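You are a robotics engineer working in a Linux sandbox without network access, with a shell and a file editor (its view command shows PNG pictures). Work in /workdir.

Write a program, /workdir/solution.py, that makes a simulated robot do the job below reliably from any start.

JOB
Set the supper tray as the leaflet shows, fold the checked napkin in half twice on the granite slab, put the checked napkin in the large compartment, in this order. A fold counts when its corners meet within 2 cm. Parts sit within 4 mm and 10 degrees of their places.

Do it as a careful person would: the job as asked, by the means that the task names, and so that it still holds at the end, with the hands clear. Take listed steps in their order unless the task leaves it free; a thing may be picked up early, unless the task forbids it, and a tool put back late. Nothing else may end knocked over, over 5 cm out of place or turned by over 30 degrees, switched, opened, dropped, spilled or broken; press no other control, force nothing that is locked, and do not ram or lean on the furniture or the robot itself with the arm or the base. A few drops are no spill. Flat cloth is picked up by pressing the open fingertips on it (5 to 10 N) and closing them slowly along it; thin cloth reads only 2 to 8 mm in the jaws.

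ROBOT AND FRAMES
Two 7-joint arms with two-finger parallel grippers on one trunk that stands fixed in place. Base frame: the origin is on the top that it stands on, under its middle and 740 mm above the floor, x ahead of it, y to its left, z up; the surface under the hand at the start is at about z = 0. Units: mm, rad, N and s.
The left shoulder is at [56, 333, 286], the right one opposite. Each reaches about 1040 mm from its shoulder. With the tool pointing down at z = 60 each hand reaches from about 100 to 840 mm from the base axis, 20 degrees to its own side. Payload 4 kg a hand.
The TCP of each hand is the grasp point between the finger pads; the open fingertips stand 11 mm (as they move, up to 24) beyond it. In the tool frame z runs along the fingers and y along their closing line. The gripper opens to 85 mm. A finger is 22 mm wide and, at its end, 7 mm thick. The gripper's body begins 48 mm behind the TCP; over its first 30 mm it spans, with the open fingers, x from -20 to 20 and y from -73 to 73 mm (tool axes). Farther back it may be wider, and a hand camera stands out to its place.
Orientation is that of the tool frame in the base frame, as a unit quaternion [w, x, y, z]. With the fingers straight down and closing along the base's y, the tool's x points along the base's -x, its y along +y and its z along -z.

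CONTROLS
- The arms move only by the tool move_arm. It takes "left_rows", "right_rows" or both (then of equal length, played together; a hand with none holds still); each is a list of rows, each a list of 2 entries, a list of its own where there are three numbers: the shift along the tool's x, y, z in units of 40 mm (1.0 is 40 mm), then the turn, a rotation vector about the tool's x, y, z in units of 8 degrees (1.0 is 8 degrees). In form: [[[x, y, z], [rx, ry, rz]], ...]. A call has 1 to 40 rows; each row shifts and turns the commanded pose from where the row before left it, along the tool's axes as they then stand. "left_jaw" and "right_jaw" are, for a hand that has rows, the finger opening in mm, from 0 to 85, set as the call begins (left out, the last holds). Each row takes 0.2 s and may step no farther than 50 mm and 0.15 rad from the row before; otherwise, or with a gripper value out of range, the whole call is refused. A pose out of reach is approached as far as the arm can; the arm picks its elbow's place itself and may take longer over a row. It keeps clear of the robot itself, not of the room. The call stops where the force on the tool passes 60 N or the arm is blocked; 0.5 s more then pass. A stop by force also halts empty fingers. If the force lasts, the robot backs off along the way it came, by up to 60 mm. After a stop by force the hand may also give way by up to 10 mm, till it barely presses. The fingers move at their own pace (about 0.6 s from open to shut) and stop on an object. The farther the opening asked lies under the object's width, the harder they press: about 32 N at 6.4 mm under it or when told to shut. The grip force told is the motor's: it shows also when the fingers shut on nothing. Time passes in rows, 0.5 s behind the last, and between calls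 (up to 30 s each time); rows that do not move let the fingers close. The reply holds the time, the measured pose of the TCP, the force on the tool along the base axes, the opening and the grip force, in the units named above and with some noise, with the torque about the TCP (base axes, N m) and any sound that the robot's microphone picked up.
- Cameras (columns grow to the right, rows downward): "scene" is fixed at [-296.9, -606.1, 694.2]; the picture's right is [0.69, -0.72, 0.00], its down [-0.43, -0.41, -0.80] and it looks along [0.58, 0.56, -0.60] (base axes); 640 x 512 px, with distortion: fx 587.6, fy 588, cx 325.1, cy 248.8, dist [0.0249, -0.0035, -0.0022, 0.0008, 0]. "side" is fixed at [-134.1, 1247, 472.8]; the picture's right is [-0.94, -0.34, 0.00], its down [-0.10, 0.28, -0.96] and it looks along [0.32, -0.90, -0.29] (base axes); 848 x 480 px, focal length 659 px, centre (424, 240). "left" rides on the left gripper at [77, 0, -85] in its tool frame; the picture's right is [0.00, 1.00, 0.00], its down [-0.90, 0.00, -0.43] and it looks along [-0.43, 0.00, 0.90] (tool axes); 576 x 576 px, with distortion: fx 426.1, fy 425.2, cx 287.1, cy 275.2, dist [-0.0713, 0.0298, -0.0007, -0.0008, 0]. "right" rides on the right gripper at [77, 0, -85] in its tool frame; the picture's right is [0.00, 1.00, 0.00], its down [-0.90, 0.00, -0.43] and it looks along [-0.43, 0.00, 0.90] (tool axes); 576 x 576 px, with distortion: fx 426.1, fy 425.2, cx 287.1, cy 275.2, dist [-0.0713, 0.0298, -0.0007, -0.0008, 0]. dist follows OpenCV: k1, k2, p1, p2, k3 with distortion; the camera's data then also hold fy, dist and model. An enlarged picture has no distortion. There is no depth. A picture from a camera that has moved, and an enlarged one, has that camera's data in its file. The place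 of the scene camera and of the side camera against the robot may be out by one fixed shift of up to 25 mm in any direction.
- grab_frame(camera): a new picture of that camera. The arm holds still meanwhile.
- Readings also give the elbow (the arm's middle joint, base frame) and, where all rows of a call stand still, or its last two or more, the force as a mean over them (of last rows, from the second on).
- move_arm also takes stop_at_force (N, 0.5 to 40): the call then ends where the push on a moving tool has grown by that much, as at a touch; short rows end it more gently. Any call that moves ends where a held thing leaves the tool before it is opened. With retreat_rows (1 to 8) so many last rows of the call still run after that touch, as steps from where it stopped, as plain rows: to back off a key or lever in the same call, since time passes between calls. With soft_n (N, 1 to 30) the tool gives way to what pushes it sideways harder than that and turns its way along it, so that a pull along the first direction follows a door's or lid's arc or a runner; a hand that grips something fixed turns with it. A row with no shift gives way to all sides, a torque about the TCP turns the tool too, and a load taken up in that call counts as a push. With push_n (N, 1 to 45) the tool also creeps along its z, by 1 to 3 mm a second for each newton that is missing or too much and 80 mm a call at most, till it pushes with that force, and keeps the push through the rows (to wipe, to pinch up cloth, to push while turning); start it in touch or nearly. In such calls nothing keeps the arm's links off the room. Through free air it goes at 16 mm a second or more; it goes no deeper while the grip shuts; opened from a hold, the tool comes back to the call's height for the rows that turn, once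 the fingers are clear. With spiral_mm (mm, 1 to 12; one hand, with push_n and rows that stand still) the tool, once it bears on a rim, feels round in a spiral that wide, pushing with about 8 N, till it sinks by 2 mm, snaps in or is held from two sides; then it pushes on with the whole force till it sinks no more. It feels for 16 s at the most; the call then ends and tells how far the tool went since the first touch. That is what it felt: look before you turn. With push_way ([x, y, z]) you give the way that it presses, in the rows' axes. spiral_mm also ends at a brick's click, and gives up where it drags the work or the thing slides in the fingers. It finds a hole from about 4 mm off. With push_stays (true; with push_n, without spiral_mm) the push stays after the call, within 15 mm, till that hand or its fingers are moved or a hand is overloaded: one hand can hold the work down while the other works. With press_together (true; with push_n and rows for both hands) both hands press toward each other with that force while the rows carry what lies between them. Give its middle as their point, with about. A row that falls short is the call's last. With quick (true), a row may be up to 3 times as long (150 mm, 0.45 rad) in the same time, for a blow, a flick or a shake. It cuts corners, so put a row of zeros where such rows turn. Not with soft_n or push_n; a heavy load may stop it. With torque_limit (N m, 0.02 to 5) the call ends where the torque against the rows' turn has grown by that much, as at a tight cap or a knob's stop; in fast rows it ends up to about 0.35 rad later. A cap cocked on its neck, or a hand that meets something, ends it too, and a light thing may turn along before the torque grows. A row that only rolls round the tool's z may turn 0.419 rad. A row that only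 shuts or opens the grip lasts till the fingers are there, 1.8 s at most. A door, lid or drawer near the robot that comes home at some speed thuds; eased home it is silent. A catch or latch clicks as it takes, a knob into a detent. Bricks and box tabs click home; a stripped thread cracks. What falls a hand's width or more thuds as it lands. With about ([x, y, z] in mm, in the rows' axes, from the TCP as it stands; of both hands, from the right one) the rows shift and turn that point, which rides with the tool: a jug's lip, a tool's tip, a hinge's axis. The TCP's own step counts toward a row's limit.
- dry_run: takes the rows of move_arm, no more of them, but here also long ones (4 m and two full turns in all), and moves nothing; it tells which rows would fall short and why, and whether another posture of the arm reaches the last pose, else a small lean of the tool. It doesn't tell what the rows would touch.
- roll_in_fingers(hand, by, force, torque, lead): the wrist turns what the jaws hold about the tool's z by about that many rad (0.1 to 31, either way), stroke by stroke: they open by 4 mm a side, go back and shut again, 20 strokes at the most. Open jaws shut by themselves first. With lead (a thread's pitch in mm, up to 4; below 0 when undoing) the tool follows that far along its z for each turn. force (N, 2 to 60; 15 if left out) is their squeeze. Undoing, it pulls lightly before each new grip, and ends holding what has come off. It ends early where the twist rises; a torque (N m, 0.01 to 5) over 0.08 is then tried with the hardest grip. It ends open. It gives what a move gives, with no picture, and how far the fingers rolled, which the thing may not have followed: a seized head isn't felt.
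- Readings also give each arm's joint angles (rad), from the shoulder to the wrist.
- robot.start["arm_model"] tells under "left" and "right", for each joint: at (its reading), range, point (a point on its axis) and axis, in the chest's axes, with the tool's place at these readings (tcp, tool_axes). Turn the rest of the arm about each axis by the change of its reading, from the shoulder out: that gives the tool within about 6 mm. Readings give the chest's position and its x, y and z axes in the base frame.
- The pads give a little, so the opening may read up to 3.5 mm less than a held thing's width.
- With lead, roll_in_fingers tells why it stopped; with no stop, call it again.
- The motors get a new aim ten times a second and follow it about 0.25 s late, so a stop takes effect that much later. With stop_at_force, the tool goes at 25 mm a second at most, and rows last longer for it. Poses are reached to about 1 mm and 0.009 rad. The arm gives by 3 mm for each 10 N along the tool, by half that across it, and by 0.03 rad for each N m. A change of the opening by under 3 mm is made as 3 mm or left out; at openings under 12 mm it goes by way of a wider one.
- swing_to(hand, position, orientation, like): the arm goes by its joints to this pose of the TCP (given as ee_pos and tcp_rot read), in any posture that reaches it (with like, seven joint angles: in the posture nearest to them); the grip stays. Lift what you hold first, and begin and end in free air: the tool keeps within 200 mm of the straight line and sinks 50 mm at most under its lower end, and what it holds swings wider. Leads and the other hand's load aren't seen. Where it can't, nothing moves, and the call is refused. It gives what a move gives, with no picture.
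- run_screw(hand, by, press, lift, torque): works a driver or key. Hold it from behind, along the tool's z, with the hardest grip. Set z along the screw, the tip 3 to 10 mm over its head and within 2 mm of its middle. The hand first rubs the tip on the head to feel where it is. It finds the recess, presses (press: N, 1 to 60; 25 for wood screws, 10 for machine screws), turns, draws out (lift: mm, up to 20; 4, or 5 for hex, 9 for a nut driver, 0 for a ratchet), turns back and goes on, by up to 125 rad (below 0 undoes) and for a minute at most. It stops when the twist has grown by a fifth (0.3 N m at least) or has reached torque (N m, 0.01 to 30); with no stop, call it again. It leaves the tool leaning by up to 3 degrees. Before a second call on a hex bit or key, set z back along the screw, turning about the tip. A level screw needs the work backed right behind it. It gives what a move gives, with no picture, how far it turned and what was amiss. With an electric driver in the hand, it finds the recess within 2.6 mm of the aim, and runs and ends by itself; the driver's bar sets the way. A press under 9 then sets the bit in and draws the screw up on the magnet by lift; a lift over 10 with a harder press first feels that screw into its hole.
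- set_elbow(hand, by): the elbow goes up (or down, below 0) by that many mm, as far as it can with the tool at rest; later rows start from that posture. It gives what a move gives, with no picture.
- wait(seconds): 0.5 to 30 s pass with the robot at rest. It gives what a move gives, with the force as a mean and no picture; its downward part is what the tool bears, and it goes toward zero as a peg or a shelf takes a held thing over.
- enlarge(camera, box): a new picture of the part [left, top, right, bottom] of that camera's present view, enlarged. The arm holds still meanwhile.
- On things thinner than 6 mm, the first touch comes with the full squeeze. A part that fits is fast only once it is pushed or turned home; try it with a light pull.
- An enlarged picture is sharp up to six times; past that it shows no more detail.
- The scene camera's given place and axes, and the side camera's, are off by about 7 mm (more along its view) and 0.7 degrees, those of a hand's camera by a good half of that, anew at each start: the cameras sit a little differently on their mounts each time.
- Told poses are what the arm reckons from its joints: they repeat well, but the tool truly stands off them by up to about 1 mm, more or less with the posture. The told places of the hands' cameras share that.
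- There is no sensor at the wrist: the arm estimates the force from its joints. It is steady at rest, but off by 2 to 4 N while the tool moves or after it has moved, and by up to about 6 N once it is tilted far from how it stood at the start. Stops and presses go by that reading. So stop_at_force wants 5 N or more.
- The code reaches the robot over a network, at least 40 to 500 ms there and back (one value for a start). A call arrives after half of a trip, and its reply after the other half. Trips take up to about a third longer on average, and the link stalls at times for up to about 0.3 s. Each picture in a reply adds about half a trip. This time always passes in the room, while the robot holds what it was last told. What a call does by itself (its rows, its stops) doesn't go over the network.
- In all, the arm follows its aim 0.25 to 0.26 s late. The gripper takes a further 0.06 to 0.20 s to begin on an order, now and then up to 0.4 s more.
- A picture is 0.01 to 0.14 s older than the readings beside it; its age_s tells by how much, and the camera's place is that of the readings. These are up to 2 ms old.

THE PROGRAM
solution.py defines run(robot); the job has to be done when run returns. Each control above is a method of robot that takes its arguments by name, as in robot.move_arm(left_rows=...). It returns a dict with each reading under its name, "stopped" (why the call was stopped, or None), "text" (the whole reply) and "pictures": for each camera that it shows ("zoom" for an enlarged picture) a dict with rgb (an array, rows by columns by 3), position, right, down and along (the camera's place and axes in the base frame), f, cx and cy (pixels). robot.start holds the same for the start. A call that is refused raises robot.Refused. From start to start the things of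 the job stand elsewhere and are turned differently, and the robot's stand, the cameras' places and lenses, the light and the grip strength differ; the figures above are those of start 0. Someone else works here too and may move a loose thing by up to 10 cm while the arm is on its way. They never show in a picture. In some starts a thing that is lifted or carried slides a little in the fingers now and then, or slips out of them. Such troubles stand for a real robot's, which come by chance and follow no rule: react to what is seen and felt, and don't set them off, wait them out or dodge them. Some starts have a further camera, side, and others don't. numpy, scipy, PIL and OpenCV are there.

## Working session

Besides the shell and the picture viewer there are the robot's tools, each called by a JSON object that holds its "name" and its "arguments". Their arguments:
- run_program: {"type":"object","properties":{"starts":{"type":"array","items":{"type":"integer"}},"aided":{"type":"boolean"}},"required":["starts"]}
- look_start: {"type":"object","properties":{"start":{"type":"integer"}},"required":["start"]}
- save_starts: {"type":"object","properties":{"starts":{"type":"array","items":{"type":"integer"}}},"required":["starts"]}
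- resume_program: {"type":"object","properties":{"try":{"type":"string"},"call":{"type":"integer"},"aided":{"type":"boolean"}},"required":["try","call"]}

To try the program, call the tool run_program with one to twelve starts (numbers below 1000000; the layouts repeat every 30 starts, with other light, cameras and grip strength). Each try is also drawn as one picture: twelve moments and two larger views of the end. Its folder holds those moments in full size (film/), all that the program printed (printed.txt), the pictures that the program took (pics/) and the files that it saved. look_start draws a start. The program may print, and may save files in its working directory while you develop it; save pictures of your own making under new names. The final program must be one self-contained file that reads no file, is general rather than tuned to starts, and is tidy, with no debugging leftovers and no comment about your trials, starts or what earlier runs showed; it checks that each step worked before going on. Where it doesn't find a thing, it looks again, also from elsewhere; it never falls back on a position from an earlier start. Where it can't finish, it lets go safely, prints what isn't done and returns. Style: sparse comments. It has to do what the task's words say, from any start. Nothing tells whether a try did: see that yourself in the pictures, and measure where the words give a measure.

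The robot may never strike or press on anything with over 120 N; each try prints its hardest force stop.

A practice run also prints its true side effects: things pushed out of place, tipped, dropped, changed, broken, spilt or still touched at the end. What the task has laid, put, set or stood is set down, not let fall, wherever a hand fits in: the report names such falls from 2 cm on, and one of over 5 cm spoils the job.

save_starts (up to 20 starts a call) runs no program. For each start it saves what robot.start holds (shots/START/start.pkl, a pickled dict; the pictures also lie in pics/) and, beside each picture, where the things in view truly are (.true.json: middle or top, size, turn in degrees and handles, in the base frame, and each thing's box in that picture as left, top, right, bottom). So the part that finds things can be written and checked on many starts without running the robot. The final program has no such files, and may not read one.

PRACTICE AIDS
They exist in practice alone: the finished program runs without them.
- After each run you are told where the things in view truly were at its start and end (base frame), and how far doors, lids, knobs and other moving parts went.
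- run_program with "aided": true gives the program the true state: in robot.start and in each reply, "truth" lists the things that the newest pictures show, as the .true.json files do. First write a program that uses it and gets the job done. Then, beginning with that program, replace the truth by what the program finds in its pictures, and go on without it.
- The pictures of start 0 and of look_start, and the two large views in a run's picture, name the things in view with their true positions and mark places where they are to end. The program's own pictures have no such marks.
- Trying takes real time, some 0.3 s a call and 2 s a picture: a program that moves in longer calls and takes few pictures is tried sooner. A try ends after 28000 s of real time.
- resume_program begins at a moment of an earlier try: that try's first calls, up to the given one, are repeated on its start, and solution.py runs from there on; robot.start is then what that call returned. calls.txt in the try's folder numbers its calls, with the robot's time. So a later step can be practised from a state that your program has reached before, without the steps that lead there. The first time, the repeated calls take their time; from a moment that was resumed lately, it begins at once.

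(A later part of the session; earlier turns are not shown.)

```bash
cd /workdir; cat dev/b_view.py dev/c_cloth.py
```

```text
class View:
    """A picture from a hand's camera, with the camera's place and lens."""

    def __init__(self, picture, hand):
        self.hand = hand
        self.rgb = np.ascontiguousarray(picture["rgb"], np.uint8)
        axes = np.array([picture["right"], picture["down"], picture["along"]], float)
        self.told = np.array(picture["position"], float), Rotation.from_matrix(axes.T).as_matrix()
        self.focal = np.array([picture["f"], picture.get("fy", picture["f"])], float)
        self.centre = np.array([picture["cx"], picture["cy"]], float) - 0.5
        self.dist = np.array(picture.get("dist", np.zeros(5)), float)
        self.seat(hand.mount)
        self.free = np.ones(self.rgb.shape[:2], np.uint8)
        for box in hand_boxes(hand.gap)[:7]:
            corners = (np.array(list(product(*box))) - CAMERA) @ CAMERA_AXES
            self.hide(corners @ self.told[1].T + self.told[0], 9)
        self.free = cv2.erode(self.free, disc(1), borderValue=0)

    def hide(self, points, margin=4):
        """Leaves out what a convex body covers."""
        if ((points - self.position) @ self.axes[:, 2]).min() > 5:
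            hull = cv2.convexHull(self.project(points).astype(np.int32))
            cv2.fillConvexPoly(self.free, hull, 0)
            cv2.polylines(self.free, [hull], True, 0, 2 * margin)

    def seat(self, mount):
        """Corrects the told place by a shift and a turn (degrees) in the camera's axes."""
        self.position = self.told[0] + self.told[1] @ mount[:3]
        self.axes = self.told[1] @ Rotation.from_rotvec(np.radians(mount[3:])).as_matrix()

    def project(self, points):
        local = (np.asarray(points, float) - self.position) @ self.axes
        xy = local[..., :2] / np.maximum(local[..., 2:], 1.0)
        x, y = xy[..., 0], xy[..., 1]
        r2 = np.minimum(x * x + y * y, 1.6)
        k1, k2, p1, p2, k3 = self.dist
        radial = 1 + r2 * (k1 + r2 * (k2 + r2 * k3))
        bent = np.stack([x * radial + 2 * p1 * x * y + p2 * (r2 + 2 * x * x),
                         y * radial + 2 * p2 * x * y + p1 * (r2 + 2 * y * y)], axis=-1)
        return np.clip(bent * self.focal + self.centre, -9999, 9999)

    def rays(self, pixels):
        flat = ((np.asarray(pixels, float) - self.centre) / self.focal).reshape(-1, 1, 2)
        xy = cv2.undistortPoints(flat, np.eye(3), self.dist).reshape(np.shape(pixels))
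        return np.concatenate([xy, np.ones_like(xy[..., :1])], axis=-1) @ self.axes.T

    def locate(self, pixels, z):
        """Where the pixels' rays meet the level z."""
        rays = self.rays(pixels)
        return self.position + rays * ((z - self.position[2]) / np.minimum(rays[..., 2:], -1e-3))

    def sample(self, points, image=None):
        image = self.rgb if image is None else image
        pixels = self.project(points).astype(np.float32)
        return cv2.remap(image, pixels[..., 0], pixels[..., 1], cv2.INTER_LINEAR)

    def colours(self, blur=0.6):
        return cv2.GaussianBlur(self.rgb.astype(np.float32), (0, 0), blur) + 1

    def balanced(self, blur=0.6):
        """The colours as shares of the table's."""
        return self.colours(blur) / self.hand.wood

    def across(self, points, normals, axis=UP):
        """The pixels of edges that lie square to `axis`, and their normals in the picture."""
        pixels = self.project(points)
        tangents = self.project(points + np.cross(axis, normals)) - pixels
        across = tangents[:, ::-1] * [1, -1] / np.maximum(np.linalg.norm(tangents, axis=1), 1e-6)[:, None]
        return pixels, across * np.sign(np.sum((self.project(points + normals) - pixels) * across, axis=1))[:, None]


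def hues(rgb):
    """Red against green and green against blue."""
    return np.log(rgb[..., 0] / rgb[..., 1]), np.log(rgb[..., 1] / rgb[..., 2])


def wood_colour(views):
    """The commonest warm colour, which is the table's."""
    rgb = np.vstack([view.colours(1.5)[view.free > 0][::7] for view in views])
    a, b = hues(rgb)
    near = (a > 0.1) & (a < 0.6) & (b > 0.33) & (b < 1.0) & (rgb[:, 1] > 0.5 * np.percentile(rgb[:, 1], 80))
    for _ in range(4):
        near = (np.hypot(a - np.median(a[near]), b - np.median(b[near])) < 0.12) & (rgb[:, 1] > 45)
    return np.median(rgb[near], axis=0)


def grid(centre, yaw, half, step=1.0):
    """Points on the level of `centre`; rows run along `yaw`, columns across it."""
    a, b = (np.arange(-h, h + step / 2, step) for h in np.broadcast_to(half, 2))
    return centre + a[:, None, None] * way(yaw) + b[None, :, None] * way(yaw + 90)


def find_edges(view, image, pixels, across, reach):
    """Where `image` falls most steeply along each normal, and how steeply (0 where it is hidden)."""
    steps = np.arange(-reach - 2, reach + 2.1, 0.5)
    line = (pixels[:, None] + steps[:, None] * across[:, None]).astype(np.float32)
    seen, profile = (cv2.remap(i, line[..., 0], line[..., 1], cv2.INTER_LINEAR) for i in (view.free, image))
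    fall = -2 * ndimage.gaussian_filter1d(profile, 1.5, order=1, axis=1, mode="nearest")
    best = np.argmax((fall * (1 - 0.4 * (steps / (reach + 1)) ** 2))[:, 3:-3], axis=1) + 3
    rows = np.arange(len(best))
    a, b, c = (fall[rows, best + k] for k in (-1, 0, 1))
    offset = steps[best] + 0.5 * np.clip(0.5 * (a - c) / np.minimum(a - 2 * b + c, -1e-6), -1, 1)
    return pixels + offset[:, None] * across, b * seen[rows, best] * seen[:, len(steps) // 2]


def tray_edges():
    """Top edges of the rim and the rings, their normals from light to dark, and from where they show:
    1 from the light side, -1 from the dark side, 0 from both."""
    edges = []
    for sign, t, (inset, side) in product((1, -1), np.linspace(-0.94, 0.94, 36), ((0, -1), (TRAY_WALL, 0))):
        edges.append([sign * (TRAY[0] - inset), t * TRAY[1], TRAY[2], -sign, 0, 0, side])
        edges.append([t * TRAY[0], sign * (TRAY[1] - inset), TRAY[2], 0, -sign, 0, side])
    for (x, y, radius), angle in product(RINGS.values(), range(0, 360, 10)):
        edges.append([*(at((x, y), RING_TOP) + radius * way(angle)), *way(angle), 1])
        edges.append([*(at((x, y), RING_TOP) + (radius - 4.3) * way(angle)), *-way(angle), 1])
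    edges = np.array(edges)
    return edges[:, :3], edges[:, 3:6], edges[:, 6]


def fit_tray(views, place, mount, give, reaches=(14, 9, 6, 4, 3, 2)):
    """The tray's (x, y, yaw), the camera's seat on its mount, and the share of edges met.
    give: how far the first three or all nine of these figures may be off."""
    points, normals, side = tray_edges()
    first, give, images = np.concatenate([place, mount]), np.array(give, float), []
    for view in views:
        rgb = view.colours()
        images.append((rgb[..., 1] - 0.8 * rgb[..., 2]) * 2 / np.percentile(rgb[view.free > 0, 1], 70))

    def figures(x):
        return first + np.pad(x * give, (0, 9 - len(x)))

    def placed(x):
        for view in views:
            view.seat(figures(x)[3:])
        return points @ turn(UP, figures(x)[2]).T + at(figures(x), 0)

    def misses(x):
        world = placed(x)
        return np.concatenate([np.sum((view.project(world[use]) - pixels) * across, axis=1)
                               for view, (use, pixels, across) in zip(views, found)])

    x = np.zeros(len(give))
    for reach in reaches:
        world, darkward, found, expected = placed(x), normals @ turn(UP, place[2]).T, [], 0
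        for view, image in zip(views, images):
            pixels, across = view.across(world, darkward)
            pixels, steep = find_edges(view, image, pixels, across, reach)
            bare = (np.sum((world - view.position) * darkward, axis=1) * side >= 0) & (steep != 0)
            use = bare & (steep > 0.035)
            expected += bare.sum()
            found.append((use, pixels[use], across[use]))
        # The rim's two edges are easily confused, so the rings lead while the fit is coarse.
        trust = np.concatenate([np.where(side[use] > 0, 0.15, 0.15 if reach < 5 else 0.01) for use, _, _ in found])
        for _ in range(4):
            miss = misses(x)
            jac = np.array([misses(x + d) - miss for d in 0.01 * np.eye(len(x))]) * 100
            weight = trust / (1 + (3 * miss / reach) ** 2)
            x = x - np.linalg.solve(jac * weight @ jac.T + np.eye(len(x)), jac @ (weight * miss) + x)
    return figures(x)[:3], figures(x)[3:], float(np.sum(np.abs(misses(x)) < 1.3) / max(expected, 40))


def mosaic(views, points):
    """The table seen from above, each spot from the nearest view; NaN where none shows it."""
    nearest, plan = np.full(points.shape[:2], np.inf), np.full(points.shape, np.nan, np.float32)
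    for view in views:
        distance = np.where(view.sample(points, view.free) > 0, np.linalg.norm(points - view.position, axis=-1), np.inf)
        plan[distance < nearest] = view.sample(points, view.balanced(1.0))[distance < nearest]
        nearest = np.minimum(nearest, distance)
    return plan


def peaks(score, count, apart):
    """Indices of the highest local maxima."""
    tops = np.argwhere((score >= ndimage.maximum_filter(score, apart)) & (score > 0))
    return [tuple(i) for i in tops[np.argsort(-score[tuple(tops.T)])[:count]]]


def spot_tray(views):
    """Guesses (x, y, yaw) at the tray, the best first: a dark oblong with four light rings."""
    points = grid(at((400, 0), TRAY[2]), 0, (519, 1200), 3)
    light = np.log(np.clip(np.nan_to_num(mosaic(views, points)[..., 1], nan=0.7), 0.25, 1.0))
    found = []
    for yaw in range(0, 360, 4):
        local = grid(np.zeros(3), -yaw, 237, 3)
        beyond = np.max(np.abs(local[..., :2]) - TRAY[:2], axis=-1)
        rings = np.min([np.abs(np.hypot(local[..., 0] - x, local[..., 1] - y) - r + 2) for x, y, r in RINGS.values()], 0)
        pairs = (np.abs(beyond - 10) < 8, np.abs(beyond + 10) < 8), (rings < 4, (np.abs(rings - 10) < 4) & (beyond < 0))
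        rim, ring = (cv2.filter2D(light, -1, a / a.sum() - b / b.sum()) for a, b in pairs)
        score = np.minimum(rim, 3 * ring) + ring
        found += [(score[i], np.array([*points[i][:2], wrap(yaw)])) for i in peaks(score, 2, 40)]
    return [place for _, place in sorted(found, key=lambda f: -f[0])[:6]]


def spot_leaflets(views, tray, known=()):
    """The feet of the leaflets that stand behind the tray: the middle and the way they face from."""
    found = [(0.46, *leaflet) for leaflet in known]
    for yaw in tray[2] + np.arange(-8, 9, 2):
        points = grid(at(tray, 4) + 240 * way(yaw), yaw, (90, 1100), 2)
        rgb = np.nan_to_num(mosaic(views, points), nan=1.0)
        a, b = hues(rgb)
        paper = ndimage.minimum_filter(np.clip(-b / 0.25, 0, 1) * (a < -0.05) * (rgb[..., 1] > 0.4), (1, 7))
        bare = np.hypot(a, b) < 0.2
        foot = np.roll(ndimage.uniform_filter(paper, (3, 7)), -2, axis=0) * ndimage.maximum_filter(
            np.roll(bare, 3, axis=0), (5, 1))
        score = ndimage.uniform_filter(foot, (1, LEAFLET + 1), mode="constant")
        score[:5] = score[-3:] = 0
        score *= np.abs(ndimage.uniform_filter(np.roll(1.0 * bare, 2, axis=0), (3, LEAFLET + 1))) ** 0.3
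        found += [(score[i], at(points[i], 0), yaw) for i in peaks(score, 2, (200, LEAFLET))]
    leaflets = []
    for score, foot, yaw in sorted(found, key=lambda f: -f[0]):
        if score > 0.45 and all(norm(foot - other[0]) > 2 * LEAFLET for other in leaflets):
            leaflets.append((foot, yaw))
    return leaflets


def spot_napkin(views):
    points = grid(at((400, 0), SLAB_TOP), 0, (400, 1200), 4)
    a, b = hues(np.nan_to_num(mosaic(views, points), nan=1.0))
    red, white = (ndimage.gaussian_filter(1.0 * m, 4) for m in (a > 0.5, (b < -0.15) & (a < 0.1)))
    score = ndimage.gaussian_filter(np.minimum(np.minimum(red, white), 0.2), 24)
    return points[peaks(score, 1, 3)[0]] if score.max() > 0.06 else None


def spot_clutter(views, room, slab):
    """A map of the distance to other things that lie about, such as a board with food."""
    points = grid(at((400, 0), 12), 0, (400, 1200), 4)
    rgb = np.nan_to_num(mosaic(views, points), nan=1.0)
    odd = np.uint8((np.hypot(*hues(rgb)) > 0.17) & (np.minimum(rgb[..., 1], rgb[..., 2]) < 0.8))
    odd *= (room.distance(points, ("table", "clutter")) > 30) & (np.linalg.norm(points - slab, axis=-1) > 290)
    odd = cv2.morphologyEx(cv2.morphologyEx(cv2.medianBlur(odd, 3), cv2.MORPH_CLOSE, disc(5)), cv2.MORPH_OPEN, disc(11))
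    return points[0, 0, :2], 4, 4 * cv2.distanceTransform(1 - odd, cv2.DIST_L2, 3)


class Outline:
    """The napkin's outline: four sides, each a curve round a rectangle."""

    def __init__(self, centre, yaw, sides):
        self.sides = sides
        self.corners = []
        for k in range(4):
            (a, b), (c, d) = sides[k][[-8, -1]], sides[(k + 1) % 4][[7, 0]]
            ahead, back = unit(unit(b - a) + way(yaw + 90 * k + 90)), unit(unit(d - c) + way(yaw + 90 * k))
            self.corners.append(b + ahead * np.linalg.solve(np.array([ahead[:2], -back[:2]]).T, (d - b)[:2])[0])
        self.corners = np.array(self.corners)
        self.centre, self.yaw = centre, yaw
        self.points = np.concatenate([np.vstack([s, c]) for s, c in zip(sides, self.corners)])
        self.size = np.array([np.median(sides[k] @ way(yaw + 90 * k)) - np.median(sides[k + 2] @ way(yaw + 90 * k))
                              for k in (0, 1)])

    def edge(self, near, inward):
        """The point of the outline that lies in line with `near` along `inward`."""
        side = self.sides[int(np.round(wrap(heading(-inward) - self.yaw) / 90)) % 4]
        aside = np.abs((side - near) @ np.cross(UP, inward))
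        return near + inward * np.mean((side[aside < aside.min() + 9] - near) @ inward)


def see_napkin(view, near, half=270):
    """The outline of the checked cloth near a point, or None."""
    points = grid(near, 0, half)
    rgb, free = view.sample(points, view.colours(0.9)), view.sample(points, view.free) > 0
    red, green, blue = np.moveaxis(rgb + 1, -1, 0)
    checks = ((red - 2 * green + blue) / (red + green + blue) > 0.22) & (red > 1.9 * green) & (red > 40) & free
    checks = cv2.morphologyEx(checks.astype(np.uint8), cv2.MORPH_OPEN, disc(2))
    count, labels = cv2.connectedComponents(cv2.dilate(checks, disc(15)))
    if count < 2:
        return None
    cloth = checks * (labels == 1 + np.argmax(np.bincount(labels[checks > 0])[1:]))
    if cloth.sum() < 1500:
        return None
    middle, size, yaw = cv2.minAreaRect(points[cloth > 0][:, :2].astype(np.float32))
    centre, size = at(middle, near[2]), np.array(size) / 2

    # A colour table learnt inside and outside the red checks tells cloth from ground.
    hull = cv2.fillConvexPoly(np.zeros_like(checks), cv2.convexHull(cv2.findNonZero(cloth)), 1)
    away = cv2.distanceTransform(1 - hull, cv2.DIST_L2, 3)
    shade = np.log(rgb + 1)
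    cells = np.stack([(shade[..., 0] - shade[..., 1]) * 30 + 8, (shade[..., 1] - shade[..., 2]) * 30 + 12,
                      shade[..., 1] * 9 - 15], axis=-1)
    cells = np.ravel_multi_index(tuple(np.moveaxis(cells.astype(int), -1, 0)), (64, 40, 40), mode="clip")
    inside, outside = (ndimage.gaussian_filter(np.bincount(cells[m], minlength=102400).reshape(64, 40, 40)
                                               / max(m.sum(), 1), 1.0).ravel()
                       for m in ((hull > 0) & free, (away > 14) & (away < 45) & free))
    vote = ((inside - outside) / (inside + outside + 2e-6))[cells].astype(np.float32) * free

    sides, seen = [], []
    for k in range(4):
        out, depth, length = yaw + 90 * k, size[k % 2], size[1 - k % 2]
        band = grid(centre + (depth - 10) * way(out), out, (36, max(length - 12, 12)))
        cell = (band - points[0, 0]).astype(np.float32)
        votes = cv2.remap(vote, cell[..., 1], cell[..., 0], cv2.INTER_LINEAR)
        gain = ndimage.gaussian_filter1d(np.cumsum(votes, axis=0), 7, axis=1, mode="nearest")
        best = ndimage.gaussian_filter1d(np.argmax(gain, axis=0) + 0.5, 4, mode="nearest")
        sides.append((band[0] + best[:, None] * way(out))[::3])
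        seen.append(view.sample((sides[-1] + 4 * way(out))[None], view.free).mean())
    outline = Outline(centre, yaw, sides)
    outline.whole = min(seen) > 0.9
    return outline


def see_rim(view, near, inward, reach):
    """The slab's edge within `reach` of a guess, as a point and the way in; None if it doesn't show."""
    band = grid(at(near, SLAB_TOP), heading(-inward), (reach, 180))
    free = view.sample(band, view.free) > 0
    red, yellow = hues(view.sample(band, view.balanced(0.8)) + 1e-3)
    vote = np.clip(np.hypot(red, yellow) / 0.26 - 1, -1, 1) * free
    found = np.argmax(ndimage.uniform_filter1d(np.cumsum(vote, axis=0), 9, axis=1), axis=0) + 0.5
    along = np.arange(len(found)) - 180
    seen = (found > 2) & (found < 2 * reach - 2) & free[np.minimum(found.astype(int) + 4, 2 * reach), along + 180]
    lines = np.array(list(product(np.arange(-0.1, 0.1, 0.005), range(2 * reach))))
    close = (np.abs(lines[:, :1] * along + lines[:, 1:] - found) < 1.5) & seen
    close = close[np.argmax(close.sum(axis=1))]
    if close.sum() < 70:
        return None
    slope, middle = np.polyfit(along[close], found[close], 1)
    return at(near, 0) + (reach - middle) * inward, way(heading(inward) - np.degrees(slope))
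```

```bash
cd /workdir; cat dev/d_parts.py dev/e_setting.py
```

```text
class Part:
    """A round part. Its pose is the middle of its foot and its turn."""

    period, under, pitches = None, (), (0, 15, 30)

    def __init__(self, name, profile, grip, spots, tint, shades=None):
        """grip: the fingertips' height and the width between them.
        spots: how far ahead of and beside its middle it may be taken, and the opening to come with.
        tint: the mix of colours in which it stands out; shades: the bounds of its two hues."""
        self.name, self.profile, self.tint, self.shades = name, profile, np.float32(tint), shades
        (self.tips, self.width), self.spots = grip, spots
        self.radius, self.top = np.max(profile, axis=0)
        self.shape = np.array([r * way(a) + z * UP for r, z in profile for a in range(0, 360, 10)])
        self.pose, self.placed, self.bias = None, False, np.zeros(3)

    @property
    def lies(self):
        return self.pose[1][2, 2] < 0.5

    def body(self, pose=None):
        p, r = pose or self.pose
        return p + self.shape @ r.T

    def posts(self):
        if self.lies:
            return [(self.body().mean(axis=0), 0.6 * self.top, self.pose[0][2] + self.radius)]
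        return [(self.pose[0], max(r0, r1), self.pose[0][2] + z)
                for (r0, _), (r1, z) in zip(self.profile, self.profile[1:])]

    def moved(self, before):
        """How far its foot or its top has moved."""
        return max(norm(self.pose[0] - before[0] + z * (self.pose[1] - before[1])[:, 2]) for z in (0, self.top))

    def leaning(self, pose, room):
        """Poses near the given one in which the part leans on something."""
        middle, leans = pose[0] + 0.6 * self.top * pose[1][:, 2], [turn(way(a), 14) for a in range(0, 360, 90)]
        z = room.level(pose[0]) + self.profile[0][0] / 4
        return [pose] + [(at(middle - 0.6 * self.top * lean[:, 2], z), lean @ upright(pose[1])) for lean in leans]

    def grip_yaws(self):
        return heading(self.pose[1][:, 2]) + np.array([0, 180]) if self.lies else range(0, 360, 15)

    def edges(self, view, pose):
        """Points of the part that show as its outline, and the outward normals in the picture."""
        pixels = view.project(self.body(pose))
        hull = cv2.convexHull(pixels.astype(np.float32), returnPoints=False)[:, 0]
        hull = np.append(hull, hull[0])
        run = np.append(0, np.cumsum(np.linalg.norm(np.diff(pixels[hull], axis=0), axis=1)))
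        points = np.stack([np.interp(np.arange(100) / 100 * run[-1], run, c) for c in self.shape[hull].T], axis=1)
        pixels = view.project(pose[0] + points @ pose[1].T)
        along = np.roll(pixels, -1, axis=0) - np.roll(pixels, 1, axis=0)
        return points, along[:, ::-1] * [1, -1] / np.maximum(np.linalg.norm(along, axis=1), 1e-6)[:, None]

    def turned(self, view, pose):
        """The pose, with a turn about the part's axis where marks show it."""
        return pose

    def guesses(self, view, centre, half, level):
        """Poses at which a patch of its colour and size shows."""
        points = grid(at(centre, level + 0.6 * self.top), 0, half, 3)
        rgb, free = view.sample(points, view.balanced(1.0)) + 0.01, view.sample(points, view.free) > 0
        (a, b), (a0, a1, b0, b1) = hues(rgb), self.shades
        votes = np.float32((a > a0) & (a < a1) & (b > b0) & (b < b1) & (rgb.max(axis=-1) > 0.35) & free)
        away = np.linalg.norm(grid(np.zeros(3), 0, 75, 3), axis=-1) - self.radius
        inside, around = away < -2, np.abs(away - 24) < 8
        score = cv2.filter2D(votes, -1, inside / inside.sum() - 1.5 * around / around.sum()) - 0.25
        return [(at(points[i], level), np.eye(3)) for i in peaks(score, 3, 15)]


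class Cup(Part):
    """The soup cup; it is held by its wall and seen by its light rim."""

    pitches = (0, 15, 30, 42)

    def edges(self, view, pose):
        out = np.array([way(a) for a in range(0, 360, 6)])
        points = np.vstack([40.7 * out, 37.8 * out]) + self.top * UP
        return points, view.across(pose[0] + points @ pose[1].T, np.vstack([out, -out]) @ pose[1].T, pose[1][:, 2])[1]


class Cover(Part):
    under = ("cup",)


class Pot(Part):
    """A salt or pepper pot; its x runs toward one of its three holes."""

    def leaning(self, pose, room):
        middle, z = pose[0] + self.top / 2 * pose[1][:, 2], room.level(pose[0]) + self.radius + 1
        lying = [turn(way(a), 94) for a in range(0, 360, 30)]
        return super().leaning(pose, room) + [(at(middle - self.top / 2 * r[:, 2], z), r) for r in lying]

    def turned(self, view, pose):
        if pose[1][2, 2] < 0.9:
            return pose
        top = pose[0] + self.top * pose[1][:, 2]
        light = np.log(view.sample(grid(top, 0, 11, 0.25), view.colours()[..., 0]) + 1)
        dark = ndimage.gaussian_filter(light, 9) - ndimage.gaussian_filter(light, 2.5)
        scores = []
        for yaw in range(120):
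            holes = [np.rint(44 + 22 * way(yaw + a)).astype(int) for a in (0, 120, 240)]
            three = np.array([dark[i - 9:i + 10, j - 9:j + 10] for i, j, _ in holes])
            scores.append(np.max(three.min(axis=0) + three.mean(axis=0)))
        if max(scores) < 0.12:
            return pose
        self.period = 120
        return pose[0], turn(pose[1][:, 2], (np.argmax(scores) - heading(pose[1][:, 0]) + 60) % 120 - 60) @ pose[1]


class Spoon(Part):
    """The spoon; its x runs toward the bowl."""

    period, pitches = 360, (0, 15, 30, 40)

    def __init__(self):
        spots = [(0, 0, 30), (22, 0, 22), (22, 2, 17), (22, -2, 17)]
        super().__init__("spoon", [(8, 0), (8, 12)], (2, 11.5), spots, (0, 0.35, 0.65))
        hollow = [[62.3 + 23.3 * c, 17.3 * s, 12, *-unit([c / 26, s / 20, 0])] for c, s, _ in map(way, range(0, 360, 12))]
        bowl = [[62.3 + 26.2 * c, 20 * s, 12, *unit([c / 26, s / 20, 0])] for c, s, _ in map(way, range(-156, 157, 12))]
        sides = [[x, s * np.interp(x, [-86, 34], [6.9, 4.4]), 11, 0, s, 0] for s in (1, -1) for x in range(-82, 31, 4)]
        end = [[-85.3, y, 11, -1, 0, 0] for y in (-4, -2, 0, 2, 4)]
        self.outline, self.normals = np.hsplit(np.array(hollow + bowl + sides + end), 2)
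        self.shape = np.vstack([self.outline[30::2], self.outline[30::2] * [1, 1, 0]])

    def posts(self):
        p, r = self.pose
        return [(p + x * r[:, 0], 26 if x > 50 else 12, p[2] + 13) for x in (60, 20, -5, -30, -55, -78)]

    def moved(self, before):
        return max(norm(self.pose[0] - before[0] + x * (self.pose[1] - before[1])[:, 0]) for x in (-55, 55))

    def leaning(self, pose, room):
        return [pose] + [(at(pose[0], z), upright(pose[1]) @ turn([0, 1, 0], a)) for z, a in ((18, 0), (10, 9), (10, -9))]

    def grip_yaws(self):
        return heading(self.pose[1][:, 0]) + np.array([0, 180])

    def edges(self, view, pose):
        return self.outline, view.across(pose[0] + self.outline @ pose[1].T, self.normals @ pose[1].T, pose[1][:, 2])[1]

    def guesses(self, view, centre, half, level):
        """Poses at which a dark oval shows with a light handle leading to it."""
        points = grid(at(centre, level + 11), 0, half, 1.5)
        rgb, free = view.sample(points, view.balanced(0.7)) + 0.01, view.sample(points, view.free)
        wooden = cv2.dilate(np.uint8(np.hypot(*hues(rgb)) < 0.25), disc(1)) * cv2.erode(free, disc(1))
        slope = np.stack(np.gradient(np.log(rgb @ self.tint)), axis=-1)
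        slope *= (wooden / (np.linalg.norm(slope, axis=-1) + 0.04))[..., None]
        outline, handle = (self.outline - [62.3, 0, 0]) / 1.5, self.outline[:, 0] < 34
        padded, ovals = np.pad(slope, ((20, 20), (20, 20), (0, 0))), np.zeros(free.shape)
        for r in (turn(UP, yaw) for yaw in range(0, 180, 15)):
            cells, normals = np.rint(outline[:30] @ r.T).astype(int) + 20, np.float32(self.normals[:30] @ r.T)
            falls = [padded[i:i + len(free), j:j + len(free)] @ -n[:2] for (i, j, _), n in zip(cells, normals)]
            ovals = np.maximum(ovals, np.mean(falls, axis=0))
        turns, found = np.array([turn(UP, yaw).T for yaw in range(360)]), []
        for i, j in peaks(ovals, 8, 12):
            cells = np.float32(outline @ turns + [i, j, 0])
            falls = -np.sum(cv2.remap(slope, cells[..., 1], cells[..., 0], cv2.INTER_LINEAR)
                            * (self.normals @ turns)[..., :2], axis=-1)
            sides = falls[:, handle].mean(axis=1)
            r = turns[np.argmax(sides)].T
            found.append((sides.max() + ovals[i, j], at(points[i, j] - 62.3 * r[:, 0], level), r))
        return [f[1:] for f in sorted(found, key=lambda f: -f[0])[:2] if f[0] > 0.55]


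def make_parts():
    pot = [(16.6, 0), (16.1, 19), (13.6, 49), (11.3, 54)], (15, 32), [(0, 0, 54)]
    return [Cup("cup", [(30.7, 0), (30.7, 9), (41, 27), (41, 68)], (42, 4), [(0, 39, 30), (0, -39, 30)],
                (0, 0, 0.7), (-0.42, -0.08, -0.55, -0.17)),
            Cover("cover", [(36, 0), (42, 8), (42, 11), (11, 18), (11, 34)], (20, 21), [(0, 0, 44)],
                  (-1.3, 0, 1), (-9, -0.4, -9, -0.55)),
            Part("dish", [(19.8, 0), (23, 16), (26, 32)], (15, 51), [(0, 0, 72)], (-1, 1.3, -0.3), (-9, -0.35, -0.15, 9)),
            Pot("salt", *pot, (0.5, 0.5, -1), (-0.25, 0.25, 0.5, 9)),
            Pot("pepper", *pot, (1, -1.1, 0), (0.5, 9, -9, 9)), Spoon()]


def fit_part(view, part, pose, give, pivot=None):
    """The pose that suits the picture, and the share of the part's outline that is met.
    give: how far it may be off, in shifts (mm) and turns (degrees) of the pivot's frame."""
    image, give = view.balanced() @ part.tint, np.array(give, float)
    pivot = pivot or (pose[0], np.eye(3))
    held, scale = compose(inverse(pivot), pose), view.focal[0] / norm(pose[0] - view.position)

    def placed(x):
        change = give[:3] * x[:3], Rotation.from_rotvec(np.radians(give[3:] * x[3:])).as_matrix()
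        return compose(compose(pivot, change), held)

    def shown(x, points):
        p, r = placed(x)
        return view.project(p + points @ r.T)

    points, across = part.edges(view, pose)
    counts = np.where(give[:3] > 1, np.clip(give[:3] * scale, 2, 20), 0).astype(int)
    shifts = np.array(list(product(*(np.arange(-n, n + 1) * 2.5 / max(n, 1) for n in counts))))
    world = pose[0] + points @ pose[1].T + (shifts * give[:3] @ pivot[1].T)[:, None]
    soft = cv2.GaussianBlur(image, (0, 0), 0.6 + 0.35 * scale)
    slope = np.stack(np.gradient(soft)[::-1], axis=-1) * view.free[..., None]
    slope /= np.linalg.norm(slope, axis=-1, keepdims=True) + 0.012
    score = np.clip(-np.sum(view.sample(world, slope) * across, axis=-1), 0, None) ** 2
    x = np.append(shifts[np.argmax(score.mean(axis=1) * (1 - 0.015 * np.sum(shifts ** 2, axis=1)))], np.zeros(3))

    for reach in np.array([2.5, 1.6, 1.0, 1.0]) * (1 + 0.7 * scale):
        points, across = part.edges(view, placed(x))
        pixels, steep = find_edges(view, image, shown(x, points), across, reach)
        use = steep > max(0.01, 0.15 * np.percentile(steep, 85))
        for _ in range(4):
            here = shown(x, points)
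            miss = np.sum((here - pixels) * across, axis=1) / (0.7 + 0.5 * scale)
            jac = np.array([np.sum((shown(x + d, points) - here) * across, axis=1) for d in 0.01 * np.eye(6)])
            jac *= 100 / (0.7 + 0.5 * scale)
            weight = use / (1 + 3 * miss ** 2)
            x = x - np.linalg.solve(jac * weight @ jac.T + np.eye(6), jac @ (weight * miss) + x)
    return placed(x), float(np.sum(use & (np.abs(miss) < 1.1)) / max(np.sum(steep != 0), 0.45 * len(points)))


def fit_leaning(view, part, pose, room):
    """The best fit of a part that doesn't stand straight, rated a little lower."""
    fits = [fit_part(view, part, guess, (4, 4, 3, 7, 7, 8) if guess[1][2, 2] > 0.5 else (5, 5, 0, 0, 0, 10))
            for guess in part.leaning(pose, room)]
    pose, share = max(fits, key=lambda fit: fit[1])
    return pose, share - 0.15


def find_part(views, part, room, near=None, fallen=False):
    """The best fit of the part anywhere in the views, or round a point."""
    fits = [(None, 0.0)]
    for view in views:
        centre, half = (view.locate(view.centre, 0), 420) if near is None else (near, 210)
        for p, r in part.guesses(view, centre, half, 0):
            if room.distance(at(p, 30), room.posts) > 0:
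                fits.append(fit_part(view, part, (at(p, room.level(p)), r), (5, 5, 0, 0, 0, 3)))
                if fallen and fits[-1][1] < 0.8:
                    fits.append(fit_leaning(view, part, (at(p, room.level(p)), r), room))
    return max(fits, key=lambda fit: fit[1])


class Move:
    """A way to bring a part somewhere: the hand, the part's pose in the tool frame, the opening, and its path."""

    LEVELS = np.array([34.0, 50.0, 76.0, 92.0, 120.0, 170.0])

    def __init__(self, hand, part, hold, opening, goal):
        self.hand, self.part, self.hold, self.opening, self.goal = hand, part, hold, opening, goal
        self.start, self.path = part.pose, None

    def tool_at(self, pose):
        return compose(pose, inverse(self.hold))

    def poses(self):
        start = self.tool_at(self.part.pose)
        hover = raised(start, self.part.top - self.part.tips + 28)
        return [hover, start] + [self.tool_at(pose) for pose in self.path + [self.goal]]

    def route(self, spin, via):
        """The lowest free path by way of a point, with the wrist turning by `spin`, and its cost."""
        a, (b, turned), room = self.part.pose[0], self.goal, self.hand.room
        legs = np.cumsum([0, norm((via - a)[:2]), norm((b - via)[:2])]) + [0, 1, 2]
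        run = np.linspace(0, legs[2], int((legs[2] + abs(spin)) / 20) + 2)
        feet = np.stack([np.interp(run, legs, [a[i], via[i], b[i]]) for i in (0, 1)] + [0 * run], axis=1)
        yaws = np.unwrap([heading(p - self.hand.chain.base) for p in feet], period=360) + spin * run / legs[2]
        flat = [(p, turn(UP, yaw) @ turned) for p, yaw in zip(feet, yaws - yaws[-1])]
        shape = np.vstack([(hand_points(int(self.part.width)) - self.hold[0]) @ self.hold[1], self.part.shape])
        points = np.array([shape @ r.T + p for p, r in flat])
        clear = np.array([room.distance(points + z * UP, (self.part.name,)).min(axis=1) for z in self.LEVELS])
        first, last = np.searchsorted(self.LEVELS, [a[2] + 22, b[2] + 22])
        need = np.minimum.reduce([max(clear[first, 0] - 2, 1) + run / 6, max(clear[last, -1] - 2, 1) + run[::-1] / 6,
                                  np.full(len(run), 13)])
        free = clear >= need
        free[:first, 0] = free[:last, -1] = False
        if not free.any(axis=0).all():
            return np.inf, None
        heights = ndimage.maximum_filter1d(self.LEVELS[np.argmax(free, axis=0)], 3)
        return (heights - 29).mean() * legs[2], [raised(pose, z) for pose, z in zip(flat, heights)]

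    def find_path(self, spin):
        a, b = self.part.pose[0], self.goal[0]
        vias = [(a + b) / 2 + k * unit(np.cross(UP, b - a)) for k in (0, 70, -70, 150, -150)]
        vias += [b + 130 * way(k) for k in (120, 160, 200)] + [a + 90 * way(k) for k in (0, 180, 270)]
        routes = sorted((self.route(spin, via) for via in vias), key=lambda route: route[0])
        for _, self.path in routes[:4]:
            if self.path and self.hand.chain.plan(self.poses(), self.hand.joints)[1] < 0.9:
                return True
        return False


def grips(hand, part):
    """The free ways for a hand to take a part: cost, the part's pose in the tool frame, and the opening."""
    found, level = [], (np.zeros(3), upright(part.pose[1]))
    pitches = sorted({sign * p for p in ((30, 38, 85) if part.lies else part.pitches) for sign in (1, -1)})
    for yaw, pitch, (ahead, aside, opening) in product(part.grip_yaws(), pitches, part.spots):
        r = tool(yaw, pitch)
        pad = ahead * level[1][:, 0] + aside * r[:, 1] + (part.tips - 10 * r[2, 2] + 11 * abs(r[2, 0])) * UP
        hold = compose(inverse((pad - (reach_of_tips(part.width) - 10) * r[:, 2], r)), level)
        cost = stance(hand, part, compose(part.pose, inverse(hold)), opening)
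        if cost < np.inf:
            found.append((cost + abs(pitch) / 50 + abs(ahead) / 15, hold, opening))
    return found


def stance(hand, part, pose, gap):
    """The cost of having the fingers at a part in this pose."""
    room, stretch = hand.room, hand.chain.stretch(pose)
    points = hand_points(int(gap)) @ pose[1].T + pose[0]
    if stretch >= 1 or points[:, 2].min() < room.level(pose[0]) - 1:
        return np.inf
    walls = room.over_tray(points).min()
    others = room.clearance([pose, raised(pose, 30)], gap, (part.name, "table", "tray", *part.under))
    if others < 3 or walls < -2:
        return np.inf
    return 0.6 * stretch + max(0.0, 1 - others / 22) + max(0.0, 1 - walls / 4) + 2 * (walls < 0.3)


def plan_move(hands, part, goal, period, shunned):
    """The easiest way to bring the part into a pose, or into one turned from it by whole periods."""
    options = []
    for hand in hands:
        sweep = heading(goal[0] - hand.chain.base) - heading(part.pose[0] - hand.chain.base)
        twist = goal[1] @ (part.pose[1] if goal[1][2, 2] < 0.5 else upright(part.pose[1])).T
        first = (heading(twist[:, 0]) - sweep) % period
        spins = [spin for spin in np.arange(first - 360, 360, period) if abs(spin) < max(190, 130 + period / 3)]
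        for cost, hold, opening in grips(hand, part):
            cost += 0.4 * (hand is not hands[0])
            cost += sum(np.trace(part.pose[1] @ hold[1].T @ r.T) > 2.2 for h, r in shunned if h is hand)
            options += [(cost + abs(spin) / 400, False, spin,
                         Move(hand, part, hold, opening, (goal[0], turn(UP, spin - first) @ goal[1]))) for spin in spins]

    tried = 0
    while options and tried < 25:
        cost, judged, spin, move = options.pop(int(np.argmin([o[0] for o in options])))
        hand, ends = move.hand, (move.tool_at(part.pose), move.tool_at(move.goal))
        if not judged:
            cost += stance(hand, part, ends[1], part.width + 16)
            if cost < np.inf:
                options.append((cost, True, spin, move))
            continue
        a, b = map(hand.polar, ends)
        b[3] = a[3] + spin + wrap(b[3] - a[3] - spin)
        if hand.chain.plan(hand.arc(a, b), hand.joints)[1] < 0.95:
            if move.find_path(spin):
                return move
            tried += 1
    return None
```

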